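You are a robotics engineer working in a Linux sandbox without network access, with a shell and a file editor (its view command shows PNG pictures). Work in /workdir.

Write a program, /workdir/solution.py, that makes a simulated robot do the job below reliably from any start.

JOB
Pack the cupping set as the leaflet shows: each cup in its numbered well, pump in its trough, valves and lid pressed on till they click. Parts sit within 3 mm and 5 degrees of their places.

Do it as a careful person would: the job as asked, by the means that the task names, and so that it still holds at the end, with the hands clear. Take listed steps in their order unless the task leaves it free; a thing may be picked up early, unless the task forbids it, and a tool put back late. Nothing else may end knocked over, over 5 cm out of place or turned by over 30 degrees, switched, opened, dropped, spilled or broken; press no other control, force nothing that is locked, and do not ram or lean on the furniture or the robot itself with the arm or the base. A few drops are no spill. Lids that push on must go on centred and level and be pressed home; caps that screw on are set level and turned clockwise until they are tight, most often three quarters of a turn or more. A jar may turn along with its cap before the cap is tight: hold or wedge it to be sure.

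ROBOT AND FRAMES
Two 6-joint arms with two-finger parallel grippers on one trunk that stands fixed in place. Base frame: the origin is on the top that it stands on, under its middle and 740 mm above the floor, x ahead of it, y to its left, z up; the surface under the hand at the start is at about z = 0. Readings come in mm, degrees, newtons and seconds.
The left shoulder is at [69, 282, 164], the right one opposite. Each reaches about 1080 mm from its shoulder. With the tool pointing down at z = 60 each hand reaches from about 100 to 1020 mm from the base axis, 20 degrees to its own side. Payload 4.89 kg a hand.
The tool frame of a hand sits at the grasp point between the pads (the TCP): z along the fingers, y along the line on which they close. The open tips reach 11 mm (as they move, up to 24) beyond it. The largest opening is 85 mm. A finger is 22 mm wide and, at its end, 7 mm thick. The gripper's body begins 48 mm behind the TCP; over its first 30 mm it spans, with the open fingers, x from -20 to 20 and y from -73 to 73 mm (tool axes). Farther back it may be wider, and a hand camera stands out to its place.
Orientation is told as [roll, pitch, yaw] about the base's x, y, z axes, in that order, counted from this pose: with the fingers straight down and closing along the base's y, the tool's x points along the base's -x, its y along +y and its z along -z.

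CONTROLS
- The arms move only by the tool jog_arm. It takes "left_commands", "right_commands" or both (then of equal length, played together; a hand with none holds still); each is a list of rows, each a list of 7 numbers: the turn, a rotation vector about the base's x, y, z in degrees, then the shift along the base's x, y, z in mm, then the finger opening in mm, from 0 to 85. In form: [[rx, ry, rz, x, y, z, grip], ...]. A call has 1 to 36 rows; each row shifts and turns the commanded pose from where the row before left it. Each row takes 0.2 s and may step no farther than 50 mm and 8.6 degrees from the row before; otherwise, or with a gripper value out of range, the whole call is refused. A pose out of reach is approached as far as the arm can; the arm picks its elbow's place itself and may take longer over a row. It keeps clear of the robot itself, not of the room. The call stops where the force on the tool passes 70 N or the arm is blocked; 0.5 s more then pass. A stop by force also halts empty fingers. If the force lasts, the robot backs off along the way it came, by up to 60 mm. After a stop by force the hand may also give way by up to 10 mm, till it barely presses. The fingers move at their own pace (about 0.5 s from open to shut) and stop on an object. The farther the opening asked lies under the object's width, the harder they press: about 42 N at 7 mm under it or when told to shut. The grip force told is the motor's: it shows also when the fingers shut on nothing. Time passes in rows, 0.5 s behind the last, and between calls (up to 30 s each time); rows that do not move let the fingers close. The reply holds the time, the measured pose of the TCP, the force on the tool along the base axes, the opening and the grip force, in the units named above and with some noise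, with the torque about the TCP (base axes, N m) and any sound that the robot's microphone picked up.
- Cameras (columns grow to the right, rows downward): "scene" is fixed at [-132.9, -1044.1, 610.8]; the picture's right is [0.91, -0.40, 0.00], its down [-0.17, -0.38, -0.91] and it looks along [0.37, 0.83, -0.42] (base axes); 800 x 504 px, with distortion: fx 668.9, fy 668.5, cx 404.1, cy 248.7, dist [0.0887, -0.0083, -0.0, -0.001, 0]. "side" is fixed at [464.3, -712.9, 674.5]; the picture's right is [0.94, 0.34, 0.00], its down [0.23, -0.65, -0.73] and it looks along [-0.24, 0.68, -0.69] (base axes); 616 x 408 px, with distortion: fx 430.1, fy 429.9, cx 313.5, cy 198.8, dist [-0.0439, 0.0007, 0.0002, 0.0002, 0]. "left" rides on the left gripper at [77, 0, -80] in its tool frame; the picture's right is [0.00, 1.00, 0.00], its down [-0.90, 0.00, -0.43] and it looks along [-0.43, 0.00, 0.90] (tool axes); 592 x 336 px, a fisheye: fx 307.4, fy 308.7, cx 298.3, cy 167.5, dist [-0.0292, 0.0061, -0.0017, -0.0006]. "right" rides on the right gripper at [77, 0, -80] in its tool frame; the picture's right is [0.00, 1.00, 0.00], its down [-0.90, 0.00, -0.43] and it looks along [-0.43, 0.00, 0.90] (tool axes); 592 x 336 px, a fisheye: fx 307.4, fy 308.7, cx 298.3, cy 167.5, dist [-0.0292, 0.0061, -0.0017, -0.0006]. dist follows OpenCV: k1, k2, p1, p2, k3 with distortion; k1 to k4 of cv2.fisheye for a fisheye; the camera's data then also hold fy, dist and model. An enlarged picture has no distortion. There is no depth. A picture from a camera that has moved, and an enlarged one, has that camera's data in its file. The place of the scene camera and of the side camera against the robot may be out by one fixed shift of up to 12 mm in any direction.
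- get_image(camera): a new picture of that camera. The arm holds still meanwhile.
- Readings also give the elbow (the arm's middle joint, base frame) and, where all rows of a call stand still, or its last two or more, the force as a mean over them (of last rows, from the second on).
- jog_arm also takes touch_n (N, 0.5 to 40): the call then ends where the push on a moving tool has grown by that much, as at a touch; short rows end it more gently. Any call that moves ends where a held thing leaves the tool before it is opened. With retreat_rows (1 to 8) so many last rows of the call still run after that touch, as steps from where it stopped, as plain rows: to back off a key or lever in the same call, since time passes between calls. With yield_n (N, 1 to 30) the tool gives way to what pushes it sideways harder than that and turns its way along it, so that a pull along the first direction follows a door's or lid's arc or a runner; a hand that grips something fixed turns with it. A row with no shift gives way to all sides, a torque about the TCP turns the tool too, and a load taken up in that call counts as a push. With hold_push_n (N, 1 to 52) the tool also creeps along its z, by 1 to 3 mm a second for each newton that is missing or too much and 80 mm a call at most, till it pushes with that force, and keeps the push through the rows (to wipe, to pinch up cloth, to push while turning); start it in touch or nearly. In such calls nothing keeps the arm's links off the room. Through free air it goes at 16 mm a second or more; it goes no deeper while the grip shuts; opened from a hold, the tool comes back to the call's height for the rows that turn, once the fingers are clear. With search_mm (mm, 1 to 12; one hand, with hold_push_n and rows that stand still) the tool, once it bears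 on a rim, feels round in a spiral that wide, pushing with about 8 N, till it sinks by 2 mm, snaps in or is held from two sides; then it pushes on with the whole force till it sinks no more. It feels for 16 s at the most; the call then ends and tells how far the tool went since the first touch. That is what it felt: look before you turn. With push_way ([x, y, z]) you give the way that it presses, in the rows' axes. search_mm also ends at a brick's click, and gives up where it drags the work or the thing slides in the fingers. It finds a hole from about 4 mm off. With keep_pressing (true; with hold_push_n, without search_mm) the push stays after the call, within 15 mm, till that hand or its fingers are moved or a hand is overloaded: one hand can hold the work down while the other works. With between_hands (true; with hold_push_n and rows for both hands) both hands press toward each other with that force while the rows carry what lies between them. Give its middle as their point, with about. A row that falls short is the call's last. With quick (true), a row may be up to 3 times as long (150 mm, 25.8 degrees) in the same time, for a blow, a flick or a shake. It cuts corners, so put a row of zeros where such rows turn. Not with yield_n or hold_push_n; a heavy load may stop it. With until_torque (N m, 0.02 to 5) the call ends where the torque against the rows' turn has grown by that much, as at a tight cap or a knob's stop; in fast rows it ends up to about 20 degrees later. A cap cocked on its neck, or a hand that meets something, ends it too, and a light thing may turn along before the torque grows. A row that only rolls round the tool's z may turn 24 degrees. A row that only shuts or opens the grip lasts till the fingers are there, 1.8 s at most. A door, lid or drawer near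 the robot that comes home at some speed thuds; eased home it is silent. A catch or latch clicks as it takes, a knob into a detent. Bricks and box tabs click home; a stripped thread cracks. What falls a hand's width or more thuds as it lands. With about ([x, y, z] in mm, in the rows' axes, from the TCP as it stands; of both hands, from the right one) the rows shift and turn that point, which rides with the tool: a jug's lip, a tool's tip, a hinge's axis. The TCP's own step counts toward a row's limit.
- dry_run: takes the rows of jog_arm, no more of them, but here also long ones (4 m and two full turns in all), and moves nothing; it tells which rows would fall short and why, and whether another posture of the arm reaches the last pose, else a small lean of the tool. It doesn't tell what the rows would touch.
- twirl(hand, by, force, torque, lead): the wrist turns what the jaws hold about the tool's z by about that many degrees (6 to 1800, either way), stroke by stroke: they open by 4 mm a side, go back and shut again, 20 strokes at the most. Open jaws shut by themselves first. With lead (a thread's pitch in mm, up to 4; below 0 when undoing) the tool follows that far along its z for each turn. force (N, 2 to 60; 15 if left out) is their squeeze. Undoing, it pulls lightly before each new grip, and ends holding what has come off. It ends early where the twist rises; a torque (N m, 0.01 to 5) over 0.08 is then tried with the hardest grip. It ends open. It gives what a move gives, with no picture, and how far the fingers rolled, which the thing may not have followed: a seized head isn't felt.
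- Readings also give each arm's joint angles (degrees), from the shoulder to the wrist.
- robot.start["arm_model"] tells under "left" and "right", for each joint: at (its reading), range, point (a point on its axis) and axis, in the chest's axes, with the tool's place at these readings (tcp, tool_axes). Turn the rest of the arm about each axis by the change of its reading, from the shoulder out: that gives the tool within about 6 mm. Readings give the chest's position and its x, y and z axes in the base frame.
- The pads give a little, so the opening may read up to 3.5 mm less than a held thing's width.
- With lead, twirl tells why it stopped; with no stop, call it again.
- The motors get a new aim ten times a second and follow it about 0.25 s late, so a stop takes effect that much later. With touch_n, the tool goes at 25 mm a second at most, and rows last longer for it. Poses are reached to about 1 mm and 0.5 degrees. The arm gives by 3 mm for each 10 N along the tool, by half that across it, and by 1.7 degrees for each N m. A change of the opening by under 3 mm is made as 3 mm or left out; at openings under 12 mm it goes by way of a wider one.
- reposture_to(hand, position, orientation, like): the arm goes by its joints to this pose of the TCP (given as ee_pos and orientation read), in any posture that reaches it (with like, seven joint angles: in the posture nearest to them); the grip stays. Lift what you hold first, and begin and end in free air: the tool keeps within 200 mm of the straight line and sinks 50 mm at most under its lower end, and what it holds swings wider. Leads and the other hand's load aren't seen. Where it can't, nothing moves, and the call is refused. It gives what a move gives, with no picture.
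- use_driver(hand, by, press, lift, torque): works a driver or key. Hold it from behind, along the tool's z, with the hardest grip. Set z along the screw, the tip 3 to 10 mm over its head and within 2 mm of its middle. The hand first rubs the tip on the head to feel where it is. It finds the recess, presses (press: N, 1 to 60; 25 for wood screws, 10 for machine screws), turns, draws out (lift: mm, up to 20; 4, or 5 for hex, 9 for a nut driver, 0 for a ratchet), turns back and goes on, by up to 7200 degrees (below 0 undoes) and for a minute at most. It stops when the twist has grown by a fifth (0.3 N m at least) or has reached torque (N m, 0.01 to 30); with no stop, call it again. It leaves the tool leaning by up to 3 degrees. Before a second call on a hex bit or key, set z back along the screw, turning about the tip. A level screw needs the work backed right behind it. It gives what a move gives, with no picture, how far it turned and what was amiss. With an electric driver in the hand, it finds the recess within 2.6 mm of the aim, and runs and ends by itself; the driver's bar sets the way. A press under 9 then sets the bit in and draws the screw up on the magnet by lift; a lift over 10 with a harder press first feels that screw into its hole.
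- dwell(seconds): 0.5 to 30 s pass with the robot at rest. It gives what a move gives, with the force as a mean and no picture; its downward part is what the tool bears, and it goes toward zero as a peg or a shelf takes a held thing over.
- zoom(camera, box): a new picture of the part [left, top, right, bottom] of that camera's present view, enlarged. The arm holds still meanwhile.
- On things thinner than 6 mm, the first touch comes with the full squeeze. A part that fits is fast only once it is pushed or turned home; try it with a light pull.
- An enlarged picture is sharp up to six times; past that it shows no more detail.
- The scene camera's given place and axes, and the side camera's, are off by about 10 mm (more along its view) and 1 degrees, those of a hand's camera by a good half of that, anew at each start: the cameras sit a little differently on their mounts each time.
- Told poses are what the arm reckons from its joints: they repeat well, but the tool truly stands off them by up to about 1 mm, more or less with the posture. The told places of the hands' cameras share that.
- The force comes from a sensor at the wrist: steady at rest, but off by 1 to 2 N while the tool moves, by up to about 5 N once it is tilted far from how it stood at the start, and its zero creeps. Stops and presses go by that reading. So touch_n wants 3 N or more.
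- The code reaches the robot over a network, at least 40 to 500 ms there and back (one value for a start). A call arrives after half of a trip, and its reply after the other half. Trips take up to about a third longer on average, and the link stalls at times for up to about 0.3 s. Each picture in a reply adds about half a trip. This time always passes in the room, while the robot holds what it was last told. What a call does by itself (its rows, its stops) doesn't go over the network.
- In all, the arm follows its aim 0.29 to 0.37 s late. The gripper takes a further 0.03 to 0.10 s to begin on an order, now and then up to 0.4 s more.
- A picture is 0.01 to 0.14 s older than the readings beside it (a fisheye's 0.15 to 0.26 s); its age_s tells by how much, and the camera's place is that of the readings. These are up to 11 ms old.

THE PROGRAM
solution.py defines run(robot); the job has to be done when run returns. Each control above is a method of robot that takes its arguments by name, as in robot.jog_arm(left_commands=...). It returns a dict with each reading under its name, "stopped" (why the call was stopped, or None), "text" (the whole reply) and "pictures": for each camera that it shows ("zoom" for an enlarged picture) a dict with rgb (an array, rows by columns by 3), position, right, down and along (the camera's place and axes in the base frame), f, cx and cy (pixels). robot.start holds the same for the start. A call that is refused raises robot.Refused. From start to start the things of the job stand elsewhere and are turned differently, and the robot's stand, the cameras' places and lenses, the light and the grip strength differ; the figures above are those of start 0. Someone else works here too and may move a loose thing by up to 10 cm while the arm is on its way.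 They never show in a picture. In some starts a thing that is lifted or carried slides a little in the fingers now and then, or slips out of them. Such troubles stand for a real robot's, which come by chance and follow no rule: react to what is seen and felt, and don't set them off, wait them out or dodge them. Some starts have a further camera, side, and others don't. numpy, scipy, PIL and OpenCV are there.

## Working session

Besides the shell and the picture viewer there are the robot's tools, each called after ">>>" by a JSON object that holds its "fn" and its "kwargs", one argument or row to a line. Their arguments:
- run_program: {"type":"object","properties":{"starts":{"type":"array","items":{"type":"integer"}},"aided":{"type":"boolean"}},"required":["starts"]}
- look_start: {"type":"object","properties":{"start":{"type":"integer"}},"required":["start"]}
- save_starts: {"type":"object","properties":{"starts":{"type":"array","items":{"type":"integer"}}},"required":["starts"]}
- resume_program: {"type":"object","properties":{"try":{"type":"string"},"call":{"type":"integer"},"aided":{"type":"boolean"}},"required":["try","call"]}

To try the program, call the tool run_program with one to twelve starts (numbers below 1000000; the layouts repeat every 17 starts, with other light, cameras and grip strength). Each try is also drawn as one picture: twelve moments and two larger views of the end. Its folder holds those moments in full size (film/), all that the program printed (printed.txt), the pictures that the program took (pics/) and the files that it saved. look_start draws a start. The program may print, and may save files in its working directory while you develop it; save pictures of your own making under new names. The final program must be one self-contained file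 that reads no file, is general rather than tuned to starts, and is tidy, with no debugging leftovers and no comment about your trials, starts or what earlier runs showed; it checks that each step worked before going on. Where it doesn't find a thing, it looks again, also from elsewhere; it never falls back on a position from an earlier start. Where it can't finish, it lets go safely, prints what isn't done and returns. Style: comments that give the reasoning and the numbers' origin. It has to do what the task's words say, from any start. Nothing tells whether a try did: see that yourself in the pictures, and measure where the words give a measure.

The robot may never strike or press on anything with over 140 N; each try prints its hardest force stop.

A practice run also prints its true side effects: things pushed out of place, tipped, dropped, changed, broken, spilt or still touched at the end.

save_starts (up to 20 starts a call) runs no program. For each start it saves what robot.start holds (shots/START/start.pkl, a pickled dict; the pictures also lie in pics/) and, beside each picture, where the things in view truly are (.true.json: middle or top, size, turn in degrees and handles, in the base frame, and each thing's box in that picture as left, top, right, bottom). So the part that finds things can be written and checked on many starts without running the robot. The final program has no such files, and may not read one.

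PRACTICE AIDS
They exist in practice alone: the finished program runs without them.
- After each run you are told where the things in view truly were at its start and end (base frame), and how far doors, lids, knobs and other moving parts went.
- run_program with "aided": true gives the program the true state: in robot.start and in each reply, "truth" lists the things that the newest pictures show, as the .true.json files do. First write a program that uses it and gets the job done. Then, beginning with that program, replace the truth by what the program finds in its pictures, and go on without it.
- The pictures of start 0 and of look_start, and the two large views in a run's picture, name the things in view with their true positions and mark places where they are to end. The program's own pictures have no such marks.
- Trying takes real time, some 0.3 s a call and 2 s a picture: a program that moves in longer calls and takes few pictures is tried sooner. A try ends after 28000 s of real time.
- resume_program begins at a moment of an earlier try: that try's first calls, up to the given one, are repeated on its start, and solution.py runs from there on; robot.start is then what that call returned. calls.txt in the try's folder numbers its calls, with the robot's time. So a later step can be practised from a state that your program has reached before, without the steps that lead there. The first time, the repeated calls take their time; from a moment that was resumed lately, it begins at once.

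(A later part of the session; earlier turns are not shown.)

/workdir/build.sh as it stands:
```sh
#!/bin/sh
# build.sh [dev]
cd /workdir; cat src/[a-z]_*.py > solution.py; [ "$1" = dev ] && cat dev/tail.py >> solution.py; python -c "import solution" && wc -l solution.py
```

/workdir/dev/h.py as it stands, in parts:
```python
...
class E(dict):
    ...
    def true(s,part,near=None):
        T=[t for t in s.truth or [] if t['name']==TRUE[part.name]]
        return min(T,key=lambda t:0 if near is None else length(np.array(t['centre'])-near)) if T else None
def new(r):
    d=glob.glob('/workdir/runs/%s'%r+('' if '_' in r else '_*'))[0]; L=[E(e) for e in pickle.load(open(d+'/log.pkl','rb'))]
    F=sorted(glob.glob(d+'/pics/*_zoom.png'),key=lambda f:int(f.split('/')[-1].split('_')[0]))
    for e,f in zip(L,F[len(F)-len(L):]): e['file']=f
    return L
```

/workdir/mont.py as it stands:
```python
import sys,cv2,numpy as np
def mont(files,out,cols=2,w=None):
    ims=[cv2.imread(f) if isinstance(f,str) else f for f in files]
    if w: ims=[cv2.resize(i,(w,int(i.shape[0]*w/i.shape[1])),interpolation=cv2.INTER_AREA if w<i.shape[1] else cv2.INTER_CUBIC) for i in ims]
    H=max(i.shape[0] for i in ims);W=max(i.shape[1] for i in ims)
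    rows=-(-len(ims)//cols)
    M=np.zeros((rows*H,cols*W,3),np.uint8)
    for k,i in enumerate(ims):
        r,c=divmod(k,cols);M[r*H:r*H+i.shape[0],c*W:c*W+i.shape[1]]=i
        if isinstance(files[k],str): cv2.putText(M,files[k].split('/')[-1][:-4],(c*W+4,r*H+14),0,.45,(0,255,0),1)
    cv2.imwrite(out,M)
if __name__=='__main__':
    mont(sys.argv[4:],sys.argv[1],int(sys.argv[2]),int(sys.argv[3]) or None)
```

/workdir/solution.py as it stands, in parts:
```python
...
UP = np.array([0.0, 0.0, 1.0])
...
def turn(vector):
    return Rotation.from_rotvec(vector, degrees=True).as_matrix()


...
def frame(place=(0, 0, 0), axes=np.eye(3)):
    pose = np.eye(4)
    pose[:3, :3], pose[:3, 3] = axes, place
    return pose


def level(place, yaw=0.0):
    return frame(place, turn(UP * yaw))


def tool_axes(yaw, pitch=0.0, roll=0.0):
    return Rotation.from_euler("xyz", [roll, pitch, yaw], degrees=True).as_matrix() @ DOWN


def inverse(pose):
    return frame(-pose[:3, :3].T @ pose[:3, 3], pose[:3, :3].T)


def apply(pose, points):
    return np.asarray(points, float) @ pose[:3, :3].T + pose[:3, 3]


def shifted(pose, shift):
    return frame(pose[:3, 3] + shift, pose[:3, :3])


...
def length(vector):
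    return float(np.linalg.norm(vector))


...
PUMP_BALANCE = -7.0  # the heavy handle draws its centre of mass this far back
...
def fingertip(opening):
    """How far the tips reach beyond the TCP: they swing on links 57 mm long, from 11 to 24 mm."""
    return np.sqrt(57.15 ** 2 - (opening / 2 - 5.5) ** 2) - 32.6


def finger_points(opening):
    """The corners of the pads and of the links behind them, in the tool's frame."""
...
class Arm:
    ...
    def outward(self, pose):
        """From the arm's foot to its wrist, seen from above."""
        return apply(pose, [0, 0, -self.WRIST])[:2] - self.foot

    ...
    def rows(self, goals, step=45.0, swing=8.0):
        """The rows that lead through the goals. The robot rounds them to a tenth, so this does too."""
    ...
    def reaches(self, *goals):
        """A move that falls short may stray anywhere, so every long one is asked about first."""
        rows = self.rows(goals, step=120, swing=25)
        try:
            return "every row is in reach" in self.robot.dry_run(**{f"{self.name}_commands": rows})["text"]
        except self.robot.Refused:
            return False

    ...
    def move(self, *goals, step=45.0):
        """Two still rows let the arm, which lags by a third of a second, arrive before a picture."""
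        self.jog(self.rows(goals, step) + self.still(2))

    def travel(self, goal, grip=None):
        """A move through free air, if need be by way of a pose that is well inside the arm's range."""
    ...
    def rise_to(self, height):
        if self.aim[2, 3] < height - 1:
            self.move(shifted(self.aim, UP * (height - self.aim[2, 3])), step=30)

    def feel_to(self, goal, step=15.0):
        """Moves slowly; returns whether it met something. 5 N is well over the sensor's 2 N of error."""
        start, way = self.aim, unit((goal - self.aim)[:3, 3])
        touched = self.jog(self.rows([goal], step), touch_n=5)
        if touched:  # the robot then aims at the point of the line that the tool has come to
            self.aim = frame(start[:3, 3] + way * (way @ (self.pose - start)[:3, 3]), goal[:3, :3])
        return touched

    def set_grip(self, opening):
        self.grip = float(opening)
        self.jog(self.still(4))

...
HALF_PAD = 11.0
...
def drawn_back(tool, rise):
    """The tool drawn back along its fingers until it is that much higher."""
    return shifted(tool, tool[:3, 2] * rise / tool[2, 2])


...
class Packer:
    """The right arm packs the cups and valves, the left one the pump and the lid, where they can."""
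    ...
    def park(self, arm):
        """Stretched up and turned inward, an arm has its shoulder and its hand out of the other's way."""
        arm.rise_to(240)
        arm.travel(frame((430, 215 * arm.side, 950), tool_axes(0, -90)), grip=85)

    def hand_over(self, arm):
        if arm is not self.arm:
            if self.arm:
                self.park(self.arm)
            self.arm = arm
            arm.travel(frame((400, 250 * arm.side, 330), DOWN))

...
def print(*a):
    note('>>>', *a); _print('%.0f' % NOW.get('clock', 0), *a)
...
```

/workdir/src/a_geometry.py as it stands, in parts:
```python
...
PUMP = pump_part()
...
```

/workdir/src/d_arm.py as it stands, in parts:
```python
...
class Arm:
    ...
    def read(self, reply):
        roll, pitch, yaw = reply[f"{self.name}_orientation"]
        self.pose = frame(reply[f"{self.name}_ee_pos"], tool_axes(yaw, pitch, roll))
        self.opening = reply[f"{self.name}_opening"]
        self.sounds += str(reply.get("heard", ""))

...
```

View /workdir/runs/023_start18/film.png

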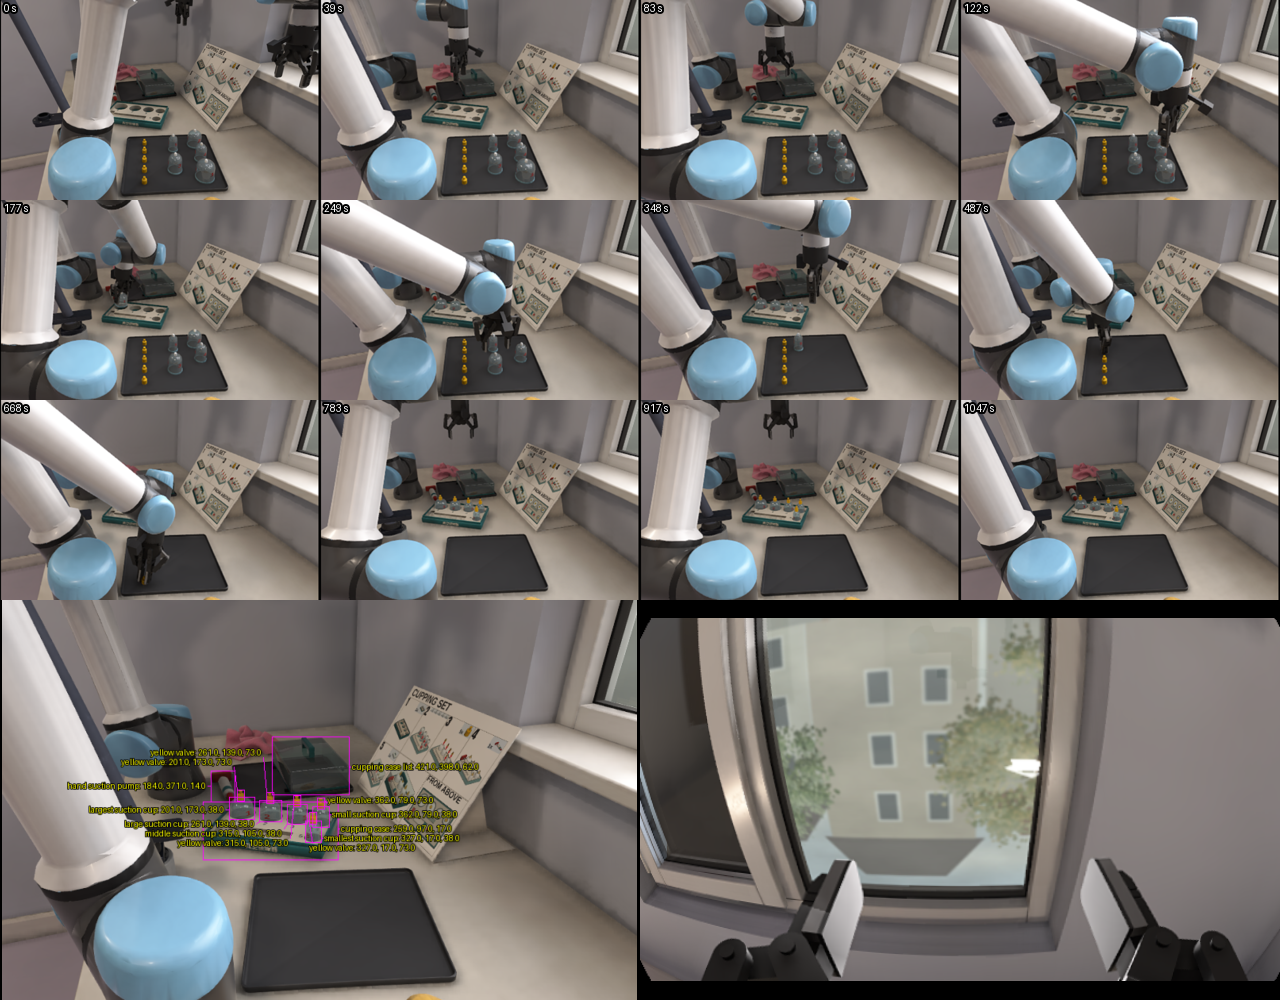

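```bash
cd /workdir; awk '$1>690 && $1<722' runs/023_start18/events.txt | grep dry | cut -c30-200; grep -n "pump" runs/021_start1/events.txt | cut -c1-200 | head; grep -n -B8 -A12 "grasp pump" runs/021_start1/events.txt | cut -c1-200; cat dev/t13.py; cat dev/src_v1/e_grips.py | sed -n 1,70p
```

```text
ll short: row 6, 7 (row 6: the arm would meet the robot's body; short by 43.0 mm and 0.0 degrees; no clear posture reaches the last pose from here; it does with the tool t
ll short: row 6, 7 (row 6: the arm would meet the robot's body; short by 32.0 mm and 0.0 degrees; another posture of the arm reaches the last pose)
ll short: row 6, 7 (row 6: the arm would meet the robot's body; short by 24.0 mm and 0.0 degrees; another posture of the arm reaches the last pose)
ll short: row 6, 7 (row 6: the arm would meet the robot's body; short by 38.0 mm and 0.0 degrees; another posture of the arm reaches the last pose)
ll short: row 6, 7 (row 6: the arm would meet the robot's body; short by 28.0 mm and 0.0 degrees; another posture of the arm reaches the last pose)
ll short: row 6, 7 (row 6: the arm would meet the robot's body; short by 55.0 mm and 0.0 degrees; no clear posture reaches the last pose from here; it does with the tool t
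ll short: row 6, 7 (row 6: the arm would meet the robot's body; short by 33.0 mm and 0.0 degrees; another posture of the arm reaches the last pose)
ll short: row 6, 7 (row 6: the arm would meet the robot's body; short by 23.0 mm and 0.0 degrees; another posture of the arm reaches the last pose)
ll short: row 6, 7 (row 6: the arm would meet the robot's body; short by 15.0 mm and 0.0 degrees; another posture of the arm reaches the last pose)
ll short: row 6, 7 (row 6: the arm would meet the robot's body; short by 27.0 mm and 0.0 degrees; another posture of the arm reaches the last pose)
ll short: row 6, 7 (row 6: the arm would meet the robot's body; short by 19.0 mm and 0.0 degrees; another posture of the arm reaches the last pose)
ll short: row 6, 7 (row 6: the arm would meet the robot's body; short by 44.0 mm and 0.0 degrees; no clear posture reaches the last pose from here; it does with the tool t
ll short: row 6, 7 (row 6: the arm would meet the robot's body; short by 13.0 mm and 0.0 degrees; another posture of the arm reaches the last pose)
ll short: row 6, 7 (row 6: the arm would meet the robot's body; short by 37.0 mm and 0.0 degrees; no clear posture reaches the last pose from here; it does with the tool t
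ll short: row 6, 7 (row 6: the arm would meet the robot's body; short by 47.0 mm and 0.0 degrees; another posture of the arm reaches the last pose)
ll short: row 6, 7 (row 6: the arm would meet the robot's body; short by 44.0 mm and 0.0 degrees; no clear posture reaches the last pose from here; it does with the tool t
ll short: row 6, 7 (row 6: the arm would meet the robot's body; short by 37.0 mm and 0.0 degrees; another posture of the arm reaches the last pose)
ll short: row 6, 7 (row 6: the arm would meet the robot's body; short by 24.0 mm and 0.0 degrees; another posture of the arm reaches the last pose)
ll short: row 6, 7 (row 6: the arm would meet the robot's body; short by 15.0 mm and 0.0 degrees; another posture of the arm reaches the last pose)
ll short: row 6, 7 (row 6: the arm would meet the robot's body; short by 8.0 mm and 0.0 degrees; another posture of the arm reaches the last pose)
21: 102.9    grasp pump open 27.9 err [-0.5 -0.2 -0.6] yaw -87.1/-87 tilt 0.4/0 held [18.8 -0.  38.4]
23: 106.1 >>> the pump cannot be made out in the fingers; trying again
25: 110.6 >>> the pump cannot be made out in the fingers; trying again
27: 115.1 >>> the pump cannot be made out in the fingers; trying again
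29: 119.6 >>> the pump cannot be made out in the fingers; trying again
31: 124.1 >>> the pump cannot be made out in the fingers; trying again
33: 128.6 >>> the pump cannot be made out in the fingers; trying again
34: 131.0 >>> Not finished (a step failed again and again). Still to pack: pump, lid.
13-  60.0 pic 11 #41 calibrate_camera/overlook [269.1  90.8 169.9 149.7   0.2]
14-  68.6 pic 12 #44 calibrate_camera/overlook [ 270.9  117.3  199.9 -120.1    0.1]
15-  68.6    calibrate_camera [1.91, 3.92, 10.28, -0.13, 0.12, -0.1] [258.   97.3   0.  -30.5   0. ] err [ 0.  -0.7  0. ] yaw -30.5/-30 tilt 0.0/0
16-  80.5 pic 13 #50 search/overlook [ 370.3  349.7  330.3 -135.     0.3]
17-  80.5    see_loose l(422,398) p(183,371)
18-  86.0 pic 14 #54 pack/pick [189.7 239.1 141.9 -87.3  40.3]
19-  86.0    see_loose p(183,371) l(422,398)
20-  93.7 pic 15 #57 pick/grasp [186.9 307.3  59.9 -86.8  39.8]
21: 102.9    grasp pump open 27.9 err [-0.5 -0.2 -0.6] yaw -87.1/-87 tilt 0.4/0 held [18.8 -0.  38.4]
22- 106.1 pic 16 #66 pack/insert [244.3  59.3 136.4 -30.3  40.1]
23- 106.1 >>> the pump cannot be made out in the fingers; trying again
24- 110.6 pic 17 #71 pack/insert [244.7  58.9 136.4 -30.5  40.1]
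25- 110.6 >>> the pump cannot be made out in the fingers; trying again
26- 115.1 pic 18 #76 pack/insert [244.2  59.4 136.3 -30.5  40.1]
27- 115.1 >>> the pump cannot be made out in the fingers; trying again
28- 119.6 pic 19 #81 pack/insert [244.2  59.1 136.7 -30.5  40.1]
29- 119.6 >>> the pump cannot be made out in the fingers; trying again
30- 124.1 pic 20 #86 pack/insert [244.4  59.1 136.3 -30.5  40.1]
31- 124.1 >>> the pump cannot be made out in the fingers; trying again
32- 128.6 pic 21 #91 pack/insert [244.5  58.9 136.7 -30.5  40.1]
33- 128.6 >>> the pump cannot be made out in the fingers; trying again
exec(open('/workdir/dev/t12.py').read().split("if __name__")[0])
arm=FA('left'); 
P=Packer.__new__(Packer); P.arm=arm; P.packed=SEATS[:10]
def fmt(g,pump,case):
    t=pump@g; s=shifted(case@SEATS[10].pose@g,UP*7); e=Rotation.from_matrix(g[:3,:3]@DOWN).as_euler('xyz',degrees=True)
    return ' '.join(map(str,(e.round(0),apply(g,UP*fingertip(28)).round(1),'rad %.0f %.0f'%(length(arm.outward(t)),length(arm.outward(s))),'gap %.1f %.1f'%(clearance(t,37,P.loose[-1:]),clearance(s,35,P.fixtures())))))
for n in range(17):
    case,pump,lid=things(n); P.case=case; P.loose=[Thing(PUMP,pump),Thing(LID,lid)]
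    t0=time.time(); tried=[]
    arm.reaches=lambda *a:(tried.append(inverse(pump)@a[1]) or False)
    try: P.choose_grip(P.loose[0],P.seat_places(SEATS[10]))
    except Mishap as m: pass
    print(n,len(tried),'%.1fs'%(time.time()-t0),fmt(tried[0],pump,case) if tried else '')
    if n in (1,2):
        for g in tried[1:9]: print('      ',fmt(g,pump,case))
print(len(hand_cloud(37)))


# ---------------------------------------------------------------- ways of holding

# tips: the height in the part's frame to which the pads' lowest corner comes. wide, shut and free:
# openings for coming down over the part, gripping it and letting it go; 7 mm under the width is the
# full grip. depth: how far it sinks from the rim of its place to its seat; play: how far over the seat
# it may stop and yet be in. hover: its height for the last look, which must show the place under it.
Handling = namedtuple("Handling", "tips wide shut free depth play hover")
HANDLING = {VALVE: Handling(2.5, 31, 5, 27, 8, 4.5, 36), PUMP: Handling(-8, 40, 18, 36, 9, 7, 26),
            LID: Handling(79, 40, 0, 40, 8, 4.5, 18),
            **{cup: Handling(31, cup.width + 16, cup.width - 8, cup.width + 6, 20, 11, 34) for cup in CUPS}}


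def symmetries(part):
    """The turns about its z that leave a part looking the same."""
    step = 360 if part is PUMP else 180 if part is LID else 15
    return [level((0, 0, 0), yaw) for yaw in range(0, 360, step)]


def grips(part):
    """Tool poses in the part's frame, with a cost for straying from the upright, centred grip.

    A lean takes the wrist away from the arm's own foot, or the hand away from a neighbour.
    """
    if part is LID:
        styles = [(0, 0, 0, 0)]
    elif part is PUMP:
        styles = itertools.product((0, 180), (0, -12, 12, -25, 25, 33, 40, 46), (0, -6, 6, -12, 12, -20, 20),
                                   (0, -8, 8, -14, 14))
    else:
        styles = itertools.product([0], (0, -10, 10, -20, 20, 30, 40), [0], [0])
    pads = np.vstack(finger_points(part.width)[:2]) - UP * fingertip(part.width)
    for yaw, pitch, roll, along in styles:
        axes = tool_axes(yaw, pitch, roll)
        # How far back the tips must stay for their corners; they have to pass the barrel's widest.
        back = (HANDLING[part].tips - (pads @ axes[2]).min()) / -axes[2, 2]
        if part is PUMP:
            # Held far from its centre of mass, it swings. Leaning pads bear on their lower half.
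            tips = np.array([PUMP_BALANCE + along + 9 * axes[0, 2], 0, 0]) - axes[:, 2] * min(back, -1.5)
        else:
            tips = UP * back * -axes[2, 2]
        cost = 0.15 * abs(pitch) + 0.4 * abs(roll) + 0.25 * abs(along)
        yield cost, frame(tips - axes[:, 2] * fingertip(part.width), axes)


def drawn_back(tool, rise):
    """The tool drawn back along its fingers until it is that much higher."""
    return shifted(tool, tool[:3, 2] * rise / tool[2, 2])


def awkwardness(arm, tool, opening, obstacles):
    """The cost of a tool pose among obstacles; infinite where the hand or the arm has no room."""
    radial = length(arm.outward(tool))
    gap = clearance(tool, opening, obstacles) if radial > arm.NEAREST else -1
    if gap < 0.5:
        return np.inf
    # The leaflet leans away from x = 490 at the nearest, at 54 degrees; the camera stands out most.
    camera = apply(tool, [100, 0, -70])
    leaflet = max(0, camera[0] - 470 - camera[2] / np.tan(np.radians(54)))
    swing = abs(arm.twist(tool)[0] - arm.twist(arm.aim)[0])
    return 30 / gap + 0.2 * max(0, 280 - radial) + 0.2 * leaflet + 0.01 * swing
```

```bash
cd /workdir; ./build.sh; cat >> solution.py <<'E'

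def run(robot):
    P = Packer(robot); P.park(P.right); P.hand_over(P.left); arm = P.left
    T = [t for t in robot.start['truth'] if t['name'] == 'hand suction pump'][0]
    pump = level(T['centre'], T['yaw']); print(T['centre'], T['yaw'])
    pads = np.vstack(finger_points(28)[:2]) - UP * fingertip(28)
    for yaw in (0, 180):
        print('yaw', yaw, 'columns roll', (-25, -20, -12, 0, 12, 20, 25))
        for pitch in (-60, -50, -40, -30, -20, 0, 20, 30, 40, 50, 60):
            line = ''
            for roll in (-25, -20, -12, 0, 12, 20, 25):
                axes = tool_axes(yaw, pitch, roll)
                tips = np.array([PUMP_BALANCE + 9 * axes[0, 2], 0, 0]) + axes[:, 2] * 3
                tool = pump @ frame(tips - axes[:, 2] * fingertip(28), axes)
                r = length(arm.outward(tool))
                if r < 215: line += '   -   '; continue
                text = robot.dry_run(left_commands=arm.rows([drawn_back(tool, 110), tool], 120, 25))['text']
                line += ' %3.0f%s ' % (r, 'OK' if 'every row' in text else ('b' if "robot's body" in text else '?') + ('a' if 'another post' in text else ' '))
            print('%4d' % pitch, line)
E
```

```text
1404 solution.py
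```

>>> {"fn": "run_program", "kwargs": {
  "starts": [1,2,12],
  "aided": true
}}

```text
start 1: the program ran to its end; ended at 22 s after 80 calls; force stops 0; side effects: none; picture: runs/024_start1/film.png
truly, at the start (base frame, mm): cupping case middle [258.0, 98.0, 17.0], turned -30.0 degrees; largest suction cup middle [380.0, -323.0, 36.0], turned -103.0 degrees; large suction cup middle [416.0, -168.0, 36.0], turned -103.0 degrees; middle suction cup middle [305.0, -270.0, 36.0], turned -103.0 degrees; small suction cup middle [403.0, -247.0, 36.0], turned -103.0 degrees; smallest suction cup middle [333.0, -174.0, 36.0], turned -103.0 degrees; hand suction pump middle [184.0, 371.0, 14.0], turned -87.0 degrees; yellow valve middle [244.0, -115.0, 15.0], turned 77.0 degrees; yellow valve middle [233.0, -160.0, 15.0], turned 77.0 degrees; yellow valve middle [223.0, -204.0, 15.0], turned 77.0 degrees; yellow valve middle [212.0, -249.0, 15.0], turned 77.0 degrees; yellow valve middle [202.0, -294.0, 15.0], turned 77.0 degrees; cupping case lid middle [421.0, 398.0, 62.0], turned -91.0 degrees; black pump tray middle [366.0, 399.0, 7.0], turned -91.0 degrees; cupping set leaflet middle [634.0, 98.0, 133.0], turned -90.0 degrees; black cupping tray middle [306.0, -224.0, 6.0], turned -103.0 degrees
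truly, at the end (base frame, mm): cupping case middle [258.0, 98.0, 17.0], turned -30.0 degrees; largest suction cup middle [380.0, -323.0, 36.0], turned -103.0 degrees; large suction cup middle [416.0, -168.0, 36.0], turned -103.0 degrees; middle suction cup middle [305.0, -270.0, 36.0], turned -103.0 degrees; small suction cup middle [403.0, -247.0, 36.0], turned -103.0 degrees; smallest suction cup middle [333.0, -174.0, 36.0], turned -103.0 degrees; hand suction pump middle [184.0, 371.0, 14.0], turned -87.0 degrees; yellow valve middle [244.0, -115.0, 15.0], turned 77.0 degrees; yellow valve middle [233.0, -160.0, 15.0], turned 77.0 degrees; yellow valve middle [223.0, -204.0, 15.0], turned 77.0 degrees; yellow valve middle [212.0, -249.0, 15.0], turned 77.0 degrees; yellow valve middle [202.0, -294.0, 15.0], turned 77.0 degrees; cupping case lid middle [421.0, 398.0, 62.0], turned -91.0 degrees; black pump tray middle [366.0, 399.0, 7.0], turned -91.0 degrees; cupping set leaflet middle [634.0, 98.0, 133.0], turned -90.0 degrees
[184.0, 371.0, 14.0] -87.0
yaw 0 columns roll (-25, -20, -12, 0, 12, 20, 25)
 -60  277b   264b   242b     -      -      -      -   
 -50  265b   250b   226b     -      -      -      -   
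 -40  253b   236b     -      -      -      -      -   
 -30  242b   223b     -      -      -      -      -   
 -20  234b     -      -      -      -      -      -   
   0  237b   217b     -      -      -      -      -   
  20  265OK  248b   221b     -      -      -      -   
  30  284OK  270b   246b     -      -      -      -   
  40  304OK  292b   272b   244b   218b     -      -   
  50  323OK  313OK  297b   272b   248b   233b   225b  
  60  340OK  331OK  317b   294b   272b   257b   248b  
yaw 180 columns roll (-25, -20, -12, 0, 12, 20, 25)
 -60  248b   257b   272b   294b   317b   331OK  340OK 
 -50  225b   233b   248b   272b   297b   313OK  323OK 
 -40    -      -    218b   244b   272b   292b   304OK 
 -30    -      -      -      -    246b   270b   284OK 
 -20    -      -      -      -    221b   248b   265OK 
   0    -      -      -      -      -    217b   237b  
  20    -      -      -      -      -      -    234b  
  30    -      -      -      -      -    223b   242b  
  40    -      -      -      -      -    236b   253b  
  50    -      -      -      -    226b   250b   265b  
  60    -      -      -      -    242b   264b   277b

start 2: the program ran to its end; ended at 39 s after 116 calls; force stops 0; side effects: none; picture: runs/024_start2/film.png
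truly, at the start (base frame, mm): cupping case middle [320.0, 130.0, 17.0], turned 22.0 degrees; largest suction cup middle [412.0, -243.0, 36.0], turned -92.0 degrees; large suction cup middle [418.0, -83.0, 36.0], turned -92.0 degrees; middle suction cup middle [329.0, -205.0, 36.0], turned -92.0 degrees; small suction cup middle [420.0, -163.0, 36.0], turned -92.0 degrees; smallest suction cup middle [337.0, -105.0, 36.0], turned -92.0 degrees; hand suction pump middle [275.0, 465.0, 18.0], turned 100.0 degrees; yellow valve middle [239.0, -64.0, 15.0], turned 88.0 degrees; yellow valve middle [237.0, -110.0, 15.0], turned 88.0 degrees; yellow valve middle [235.0, -156.0, 15.0], turned 88.0 degrees; yellow valve middle [234.0, -202.0, 15.0], turned 88.0 degrees; yellow valve middle [232.0, -248.0, 15.0], turned 88.0 degrees; cupping case lid middle [410.0, 445.0, 62.0], turned -90.0 degrees; cupping set leaflet middle [633.0, 155.0, 133.0], turned -93.0 degrees; black pump tray middle [355.0, 445.0, 7.0], turned -90.0 degrees; black cupping tray middle [320.0, -159.0, 6.0], turned -92.0 degrees
truly, at the end (base frame, mm): cupping case middle [320.0, 130.0, 17.0], turned 22.0 degrees; largest suction cup middle [412.0, -243.0, 36.0], turned -92.0 degrees; large suction cup middle [418.0, -83.0, 36.0], turned -92.0 degrees; middle suction cup middle [329.0, -205.0, 36.0], turned -92.0 degrees; small suction cup middle [420.0, -163.0, 36.0], turned -92.0 degrees; smallest suction cup middle [337.0, -105.0, 36.0], turned -92.0 degrees; hand suction pump middle [275.0, 465.0, 18.0], turned 100.0 degrees; yellow valve middle [239.0, -64.0, 15.0], turned 88.0 degrees; yellow valve middle [237.0, -110.0, 15.0], turned 88.0 degrees; yellow valve middle [235.0, -156.0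, 15.0], turned 88.0 degrees; yellow valve middle [234.0, -202.0, 15.0], turned 88.0 degrees; yellow valve middle [232.0, -248.0, 15.0], turned 88.0 degrees; cupping case lid middle [410.0, 445.0, 62.0], turned -90.0 degrees; cupping set leaflet middle [633.0, 155.0, 133.0], turned -93.0 degrees; black pump tray middle [355.0, 445.0, 7.0], turned -90.0 degrees
[275.0, 465.0, 18.0] 100.0
yaw 0 columns roll (-25, -20, -12, 0, 12, 20, 25)
 -60  227b   244b   271b   311OK  349OK  372OK  386OK 
 -50    -    224ba  252ba  293OK  334OK  359OK  375OK 
 -40    -      -    230ba  274OK  317OK  345OK  362OK 
 -30    -      -      -    254b   301OK  332OK  350OK 
 -20    -      -      -    236b   287OK  320OK  340OK 
   0    -      -      -    220b   274OK  309OK  331OK 
  20    -      -      -    236OK  287OK  320OK  340OK 
  30    -      -      -    254OK  301OK  332OK  350OK 
  40    -      -    229b   274OK  317OK  345OK  362OK 
  50    -    224b   252b   293OK  334OK  359OK  375OK 
  60  227b   244b   271b   311OK  348OK  372OK  386OK 
yaw 180 columns roll (-25, -20, -12, 0, 12, 20, 25)
 -60  386OK  372OK  348OK  311OK  271?a  244b   227b  
 -50  375OK  359OK  334OK  293OK  252?   224b     -   
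 -40  362OK  345OK  317OK  274OK  229b     -      -   
 -30  350OK  332OK  301OK  254OK    -      -      -   
 -20  340OK  320OK  287OK  236OK    -      -      -   
   0  331OK  309OK  274OK  220b     -      -      -   
  20  340OK  320OK  287OK  236b     -      -      -   
  30  350OK  332OK  301OK  254b     -      -      -   
  40  362OK  345OK  317OK  274OK  230ba    -      -   
  50  375OK  359OK  334OK  293OK  252ba  224ba    -   
  60  386OK  372OK  349OK  311OK  271b   244b   227b

start 12: the program ran to its end; ended at 21 s after 82 calls; force stops 0; side effects: none; picture: runs/024_start12/film.png
truly, at the start (base frame, mm): cupping case middle [346.0, -58.0, 17.0], turned -18.0 degrees; largest suction cup middle [406.0, -463.0, 36.0], turned -90.0 degrees; large suction cup middle [406.0, -303.0, 36.0], turned -90.0 degrees; middle suction cup middle [321.0, -428.0, 36.0], turned -90.0 degrees; small suction cup middle [411.0, -383.0, 36.0], turned -90.0 degrees; smallest suction cup middle [326.0, -328.0, 36.0], turned -90.0 degrees; hand suction pump middle [181.0, 249.0, 14.0], turned -80.0 degrees; yellow valve middle [226.0, -291.0, 15.0], turned 90.0 degrees; yellow valve middle [226.0, -337.0, 15.0], turned 90.0 degrees; yellow valve middle [226.0, -383.0, 15.0], turned 90.0 degrees; yellow valve middle [226.0, -429.0, 15.0], turned 90.0 degrees; yellow valve middle [226.0, -475.0, 15.0], turned 90.0 degrees; cupping case lid middle [506.0, 300.0, 59.0], turned -166.0 degrees; cupping set leaflet middle [630.0, -149.0, 133.0], turned -91.0 degrees; black cupping tray middle [311.0, -383.0, 6.0], turned -90.0 degrees; black pump tray middle [371.0, 238.0, 7.0], turned -89.0 degrees
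truly, at the end (base frame, mm): cupping case middle [346.0, -58.0, 17.0], turned -18.0 degrees; largest suction cup middle [406.0, -463.0, 36.0], turned -90.0 degrees; large suction cup middle [406.0, -303.0, 36.0], turned -90.0 degrees; middle suction cup middle [321.0, -428.0, 36.0], turned -90.0 degrees; small suction cup middle [411.0, -383.0, 36.0], turned -90.0 degrees; smallest suction cup middle [326.0, -328.0, 36.0], turned -90.0 degrees; hand suction pump middle [181.0, 249.0, 14.0], turned -80.0 degrees; yellow valve middle [226.0, -291.0, 15.0], turned 90.0 degrees; yellow valve middle [226.0, -337.0, 15.0], turned 90.0 degrees; yellow valve middle [226.0, -383.0, 15.0], turned 90.0 degrees; yellow valve middle [226.0, -429.0, 15.0], turned 90.0 degrees; yellow valve middle [226.0, -475.0, 15.0], turned 90.0 degrees; cupping case lid middle [506.0, 300.0, 59.0], turned -166.0 degrees; black pump tray middle [371.0, 238.0, 7.0], turned -89.0 degrees
[181.0, 249.0, 14.0] -80.0
yaw 0 columns roll (-25, -20, -12, 0, 12, 20, 25)
 -60    -      -      -      -      -      -      -   
 -50    -      -      -      -      -      -      -   
 -40    -      -      -      -      -      -      -   
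 -30    -      -      -      -      -      -      -   
 -20  226b     -      -      -      -      -      -   
   0  271OK  256OK  232ba    -      -      -      -   
  20  329OK  319OK  304OK  284OK  270OK  264OK  262OK 
  30  359OK  351OK  339OK  322OK  309OK  302OK  298OK 
  40  386OK  381OK  371OK  357OK  344OK  336OK  331OK 
  50  411OK  407OK  400OK  387OK  374OK  365OK  359OK 
  60  431OK  428OK  423OK  412OK  399OK  389OK  382OK 
yaw 180 columns roll (-25, -20, -12, 0, 12, 20, 25)
 -60  382?a  389OK  399OK  412OK  423OK  428OK  431OK 
 -50  359?a  365OK  374OK  387OK  400OK  407OK  411OK 
 -40  331OK  336OK  344OK  357OK  371OK  381OK  386OK 
 -30  298OK  302OK  309OK  322OK  339OK  351OK  359OK 
 -20  262OK  264OK  270OK  284OK  304OK  319OK  329OK 
   0    -      -      -      -    232ba  256OK  271OK 
  20    -      -      -      -      -      -    226b  
  30    -      -      -      -      -      -      -   
  40    -      -      -      -      -      -      -   
  50    -      -      -      -      -      -      -   
  60    -      -      -      -      -      -      -
```

```bash
cd /workdir; ./build.sh; cat >> solution.py <<'E'

np.set_printoptions(suppress=True, precision=1)
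def pgrip(pitch, roll, along, d, yaw=0):
    axes = tool_axes(yaw, pitch); sine = axes[0, 2]
    # contact chord's middle at along
    corner = np.array([0, 0, -d])
    tips = corner + HALF_PAD * axes[:, 0] * (np.sign(axes[2, 0]) if abs(sine) > 1e-6 else 0)
    g = frame(tips - axes[:, 2] * fingertip(28), axes)
    xs = np.linspace(-40, 40, 321); p = apply(inverse(g), np.c_[xs, 0 * xs, 0 * xs])
    on = (np.abs(p[:, 0]) < 11) & (p[:, 2] < fingertip(28))
    g = shifted(g, [PUMP_BALANCE + along - xs[on].mean(), 0, 0])
    return frame(axes=turn([roll, 0, 0])) @ g, np.ptp(xs[on])
def tp(reply):
    T = [t for t in reply['truth'] if t['name'] == 'hand suction pump']
    return T[0] if T else None
def run(robot):
    P = Packer(robot); P.park(P.right); P.hand_over(P.left); arm = P.left
    T = tp(robot.start)
    pump = level(T['centre'], T['yaw']); print(T['centre'], T['yaw'])
    if T['centre'][0] < 200:
        for along in (0, 8, 16, 24):
            print('along', along, 'columns roll', (-25, -20, -15, -10, -5, 0))
            for pitch in (10, 20, 30, 40, 50):
                line = ''
                for roll in (-25, -20, -15, -10, -5, 0):
                    tool = pump @ pgrip(pitch, roll, along, 6)[0]
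                    r = length(arm.outward(tool))
                    arm.grip = 35.
                    text = robot.dry_run(left_commands=arm.rows([drawn_back(tool, 110), tool], 120, 25))['text']
                    line += ' %3.0f%s ' % (r, 'OK' if 'every row' in text else ('b ' if "robot's body" in text else '? '))
                print('%4d' % pitch, line)
        return
    for pitch, roll, along, d in ((40, 0, 14, 8), (40, 0, 20, 8), (40, 0, 26, 8), (20, 0, 20, 8), (20, 0, 28, 8), (40, 0, 8, 4.5), (40, 0, 16, 4.5), (20, 0, 10, 4), (20, 0, 18, 4)):
        g, chord = pgrip(pitch, roll, along, d)
        tool = pump @ g
        if not arm.reaches(drawn_back(tool, 110), tool):
            tool = pump @ pgrip(pitch, roll, along, d, 180)[0]
        arm.travel(drawn_back(tool, 110), 37); arm.move(drawn_back(tool, 30)); arm.feel_to(tool); arm.set_grip(18)
        f = robot.dwell(seconds=1)
        arm.rise_to(arm.aim[2, 3] + 25); r = robot.dwell(seconds=3)
        t = tp(robot.get_image(camera='left'))
        print(pitch, roll, along, d, 'chord %.1f' % chord, 'force', r['left_grip_force'], r['left_force'], t and (t['centre'], t['tilt'], t['yaw']))
        arm.feel_to(tool); arm.set_grip(37); arm.move(drawn_back(tool, 110))
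        t = tp(robot.get_image(camera='left')); pump = level(t['centre'], t['yaw'])
E
```

```text
1404 solution.py
```

>>> {"fn": "run_program", "kwargs": {
  "starts": [1,3,20],
  "aided": true
}}

```text
start 1: the program ran to its end; ended at 30 s after 124 calls; force stops 0; side effects: none; picture: runs/025_start1/film.png
truly, at the start (base frame, mm): cupping case middle [258.0, 98.0, 17.0], turned -30.0 degrees; largest suction cup middle [380.0, -323.0, 36.0], turned -103.0 degrees; large suction cup middle [416.0, -168.0, 36.0], turned -103.0 degrees; middle suction cup middle [305.0, -270.0, 36.0], turned -103.0 degrees; small suction cup middle [403.0, -247.0, 36.0], turned -103.0 degrees; smallest suction cup middle [333.0, -174.0, 36.0], turned -103.0 degrees; hand suction pump middle [184.0, 371.0, 14.0], turned -87.0 degrees; yellow valve middle [244.0, -115.0, 15.0], turned 77.0 degrees; yellow valve middle [233.0, -160.0, 15.0], turned 77.0 degrees; yellow valve middle [223.0, -204.0, 15.0], turned 77.0 degrees; yellow valve middle [212.0, -249.0, 15.0], turned 77.0 degrees; yellow valve middle [202.0, -294.0, 15.0], turned 77.0 degrees; cupping case lid middle [421.0, 398.0, 62.0], turned -91.0 degrees; black pump tray middle [366.0, 399.0, 7.0], turned -91.0 degrees; cupping set leaflet middle [634.0, 98.0, 133.0], turned -90.0 degrees; black cupping tray middle [306.0, -224.0, 6.0], turned -103.0 degrees
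truly, at the end (base frame, mm): cupping case middle [258.0, 98.0, 17.0], turned -30.0 degrees; largest suction cup middle [380.0, -323.0, 36.0], turned -103.0 degrees; large suction cup middle [416.0, -168.0, 36.0], turned -103.0 degrees; middle suction cup middle [305.0, -270.0, 36.0], turned -103.0 degrees; small suction cup middle [403.0, -247.0, 36.0], turned -103.0 degrees; smallest suction cup middle [333.0, -174.0, 36.0], turned -103.0 degrees; hand suction pump middle [184.0, 371.0, 14.0], turned -87.0 degrees; yellow valve middle [244.0, -115.0, 15.0], turned 77.0 degrees; yellow valve middle [233.0, -160.0, 15.0], turned 77.0 degrees; yellow valve middle [223.0, -204.0, 15.0], turned 77.0 degrees; yellow valve middle [212.0, -249.0, 15.0], turned 77.0 degrees; yellow valve middle [202.0, -294.0, 15.0], turned 77.0 degrees; cupping case lid middle [421.0, 398.0, 62.0], turned -91.0 degrees; black pump tray middle [366.0, 399.0, 7.0], turned -91.0 degrees; cupping set leaflet middle [634.0, 98.0, 133.0], turned -90.0 degrees
[184.0, 371.0, 14.0] -87.0
along 0 columns roll (-25, -20, -15, -10, -5, 0)
  10  249OK  230b   210b   191b   172b   153b  
  20  264OK  247b   230b   213b   197b   182b  
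  30  280OK  266b   252b   238b   225b   213b  
  40  297OK  285b   274b   264b   254b   244b  
  50  312b   304b   295b   287b   280b   273b  
along 8 columns roll (-25, -20, -15, -10, -5, 0)
  10  252OK  233b   214b   195b   176b   158b  
  20  268OK  251b   235b   219b   203b   188b  
  30  285OK  271b   257b   244b   231b   220b  
  40  303OK  291b   281b   270b   260b   251b  
  50  318OK  310OK  302b   294b   287b   280b  
along 16 columns roll (-25, -20, -15, -10, -5, 0)
  10  255OK  237b   218b   199b   181b   164b  
  20  272OK  256OK  240b   224b   209b   195b  
  30  290OK  277OK  263b   250b   238b   227b  
  40  308OK  298OK  287b   277b   267b   258b  
  50  325OK  317OK  309OK  301b   294b   287b  
along 24 columns roll (-25, -20, -15, -10, -5, 0)
  10  259OK  240OK  222b   204b   186b   169b  
  20  277OK  261OK  245OK  229b   215b   201b  
  30  296OK  282OK  269OK  256b   244b   233b  
  40  314OK  304OK  293OK  283OK  274b   265b  
  50  331OK  323OK  315OK  308OK  301OK  294b

start 3: the program ran to its end; ended at 178 s after 130 calls; force stops 0; side effects: none; picture: runs/025_start3/film.png
truly, at the start (base frame, mm): cupping case middle [333.0, 230.0, 17.0], turned -176.0 degrees; largest suction cup middle [379.0, -177.0, 36.0], turned -93.0 degrees; large suction cup middle [388.0, -17.0, 36.0], turned -93.0 degrees; middle suction cup middle [296.0, -137.0, 36.0], turned -93.0 degrees; small suction cup middle [388.0, -97.0, 36.0], turned -93.0 degrees; smallest suction cup middle [307.0, -37.0, 36.0], turned -93.0 degrees; hand suction pump middle [268.0, 573.0, 18.0], turned -105.0 degrees; yellow valve middle [209.0, 5.0, 15.0], turned 87.0 degrees; yellow valve middle [206.0, -40.0, 15.0], turned 87.0 degrees; yellow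 valve middle [204.0, -86.0, 15.0], turned 87.0 degrees; yellow valve middle [201.0, -132.0, 15.0], turned 87.0 degrees; yellow valve middle [198.0, -178.0, 15.0], turned 87.0 degrees; cupping case lid middle [441.0, 529.0, 59.0], turned -88.0 degrees; black pump tray middle [355.0, 545.0, 7.0], turned -90.0 degrees; cupping set leaflet middle [635.0, 240.0, 133.0], turned -90.0 degrees; black cupping tray middle [288.0, -91.0, 6.0], turned -93.0 degrees
truly, at the end (base frame, mm): cupping case middle [333.0, 230.0, 17.0], turned -176.0 degrees; largest suction cup middle [379.0, -177.0, 36.0], turned -93.0 degrees; large suction cup middle [388.0, -17.0, 36.0], turned -93.0 degrees; middle suction cup middle [296.0, -137.0, 36.0], turned -93.0 degrees; small suction cup middle [388.0, -97.0, 36.0], turned -93.0 degrees; smallest suction cup middle [307.0, -37.0, 36.0], turned -93.0 degrees; hand suction pump middle [268.0, 569.0, 18.0], turned -104.0 degrees; yellow valve middle [209.0, 5.0, 15.0], turned 87.0 degrees; yellow valve middle [206.0, -40.0, 15.0], turned 87.0 degrees; yellow valve middle [204.0, -86.0, 15.0], turned 87.0 degrees; yellow valve middle [201.0, -132.0, 15.0], turned 87.0 degrees; yellow valve middle [198.0, -178.0, 15.0], turned 87.0 degrees; cupping case lid middle [441.0, 529.0, 59.0], turned -88.0 degrees; black pump tray middle [355.0, 545.0, 7.0], turned -90.0 degrees; pink towel middle [310.0, 881.0, 17.0], its own corners [[334.0, 895.0, 3.0], [239.0, 967.0, 4.0], [253.0, 740.0, 3.0], [443.0, 813.0, 5.0]], 43% lying open
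[268.0, 573.0, 18.0] -105.0
40 0 14 8 chord 16.0 force 30.2 [-0.1, -0.8, 0.1] ([268.0, 572.0, 42.0], 0, -105.0)
40 0 20 8 chord 16.0 force 32.0 [-0.2, -1.5, 0.0] ([268.0, 572.0, 43.0], 0, -105.0)
40 0 26 8 chord 16.0 force 31.6 [-0.1, -1.0, -0.2] ([268.0, 572.0, 43.0], 0, -105.0)
20 0 20 8 chord 23.2 force 31.8 [-0.3, -0.4, -0.3] ([268.0, 571.0, 43.0], 0, -105.0)
20 0 28 8 chord 23.2 force 32.3 [-0.2, -0.7, -0.6] ([268.0, 571.0, 43.0], 0, -105.0)
40 0 8 4.5 chord 9.0 force 31.2 [0.0, -1.3, -0.2] ([268.0, 571.0, 43.0], 0, -105.0)
40 0 16 4.5 chord 9.0 force 32.3 [-0.4, -1.4, -0.2] ([268.0, 570.0, 43.0], 0, -104.0)
20 0 10 4 chord 12.0 force 31.9 [-0.2, -0.5, -0.5] ([268.0, 570.0, 43.0], 0, -104.0)
20 0 18 4 chord 12.0 force 32.7 [-0.4, -0.7, -0.5] ([268.0, 569.0, 42.0], 0, -104.0)

start 20: the program ran to its end; ended at 177 s after 130 calls; force stops 0; side effects: none; picture: runs/025_start20/film.png
truly, at the start (base frame, mm): cupping case middle [333.0, 230.0, 17.0], turned -176.0 degrees; largest suction cup middle [379.0, -177.0, 36.0], turned -93.0 degrees; large suction cup middle [388.0, -17.0, 36.0], turned -93.0 degrees; middle suction cup middle [296.0, -137.0, 36.0], turned -93.0 degrees; small suction cup middle [388.0, -97.0, 36.0], turned -93.0 degrees; smallest suction cup middle [307.0, -37.0, 36.0], turned -93.0 degrees; hand suction pump middle [268.0, 573.0, 18.0], turned -105.0 degrees; yellow valve middle [209.0, 5.0, 15.0], turned 87.0 degrees; yellow valve middle [206.0, -40.0, 15.0], turned 87.0 degrees; yellow valve middle [204.0, -86.0, 15.0], turned 87.0 degrees; yellow valve middle [201.0, -132.0, 15.0], turned 87.0 degrees; yellow valve middle [198.0, -178.0, 15.0], turned 87.0 degrees; cupping case lid middle [441.0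, 529.0, 59.0], turned -88.0 degrees; black pump tray middle [355.0, 545.0, 7.0], turned -90.0 degrees; cupping set leaflet middle [635.0, 240.0, 133.0], turned -90.0 degrees; black cupping tray middle [288.0, -91.0, 6.0], turned -93.0 degrees
truly, at the end (base frame, mm): cupping case middle [333.0, 230.0, 17.0], turned -176.0 degrees; largest suction cup middle [379.0, -177.0, 36.0], turned -93.0 degrees; large suction cup middle [388.0, -17.0, 36.0], turned -93.0 degrees; middle suction cup middle [296.0, -137.0, 36.0], turned -93.0 degrees; small suction cup middle [388.0, -97.0, 36.0], turned -93.0 degrees; smallest suction cup middle [307.0, -37.0, 36.0], turned -93.0 degrees; hand suction pump middle [268.0, 571.0, 18.0], turned -105.0 degrees; yellow valve middle [209.0, 5.0, 15.0], turned 87.0 degrees; yellow valve middle [206.0, -40.0, 15.0], turned 87.0 degrees; yellow valve middle [204.0, -86.0, 15.0], turned 87.0 degrees; yellow valve middle [201.0, -132.0, 15.0], turned 87.0 degrees; yellow valve middle [198.0, -178.0, 15.0], turned 87.0 degrees; cupping case lid middle [441.0, 529.0, 59.0], turned -88.0 degrees; black pump tray middle [355.0, 545.0, 7.0], turned -90.0 degrees; pink towel middle [310.0, 881.0, 17.0], its own corners [[334.0, 895.0, 3.0], [239.0, 967.0, 4.0], [253.0, 740.0, 3.0], [443.0, 813.0, 5.0]], 43% lying open
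[268.0, 573.0, 18.0] -105.0
40 0 14 8 chord 16.0 force 33.8 [-1.1, -1.4, 0.3] ([268.0, 573.0, 43.0], 0, -105.0)
40 0 20 8 chord 16.0 force 34.5 [-1.5, -1.4, 0.5] ([268.0, 573.0, 43.0], 0, -105.0)
40 0 26 8 chord 16.0 force 33.6 [-1.5, -1.6, 0.9] ([268.0, 573.0, 43.0], 0, -105.0)
20 0 20 8 chord 23.2 force 34.4 [-0.5, -0.7, -0.2] ([268.0, 573.0, 43.0], 0, -105.0)
20 0 28 8 chord 23.2 force 34.1 [-0.2, -0.4, 0.0] ([268.0, 572.0, 43.0], 0, -105.0)
40 0 8 4.5 chord 9.0 force 34.2 [-1.2, -1.7, 0.7] ([268.0, 572.0, 43.0], 0, -105.0)
40 0 16 4.5 chord 9.0 force 34.0 [-1.6, -1.4, 0.7] ([268.0, 572.0, 43.0], 0, -105.0)
20 0 10 4 chord 12.0 force 34.0 [-0.9, -0.6, 0.4] ([268.0, 571.0, 42.0], 0, -105.0)
20 0 18 4 chord 12.0 force 33.4 [-0.6, -0.6, 0.0] ([268.0, 571.0, 43.0], 0, -105.0)
```

```bash
cd /workdir; cat > dev/t17.py <<'E'
exec(open('/workdir/dev/h.py').read())
L=new('021_start1')
for i in (15,16,17,21):
    e=L[i]; print(i,e.tag,e.true(PUMP) and (e.true(PUMP)['centre'],e.true(PUMP)['tilt'],e.true(PUMP)['yaw']), e.mp, e.open)
ims=[cv2.resize(cv2.imread(L[i].file),(500,500)) for i in (15,16,21)]
cv2.imwrite('/workdir/view/a.png',np.hstack(ims))
E
python dev/t17.py
```

```text
15 pick/grasp ([184.0, 371.0, 14.0], 0, -87.0) [186.9 307.3  59.9] 40.3
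16 pack/insert ([217.0, 76.0, 100.0], 43, -31.0) [244.3  59.3 136.4] 27.6
17 pack/insert ([217.0, 75.0, 100.0], 43, -31.0) [244.7  58.9 136.4] 27.6
21 pack/insert ([217.0, 75.0, 100.0], 43, -31.0) [244.5  58.9 136.7] 27.6
```

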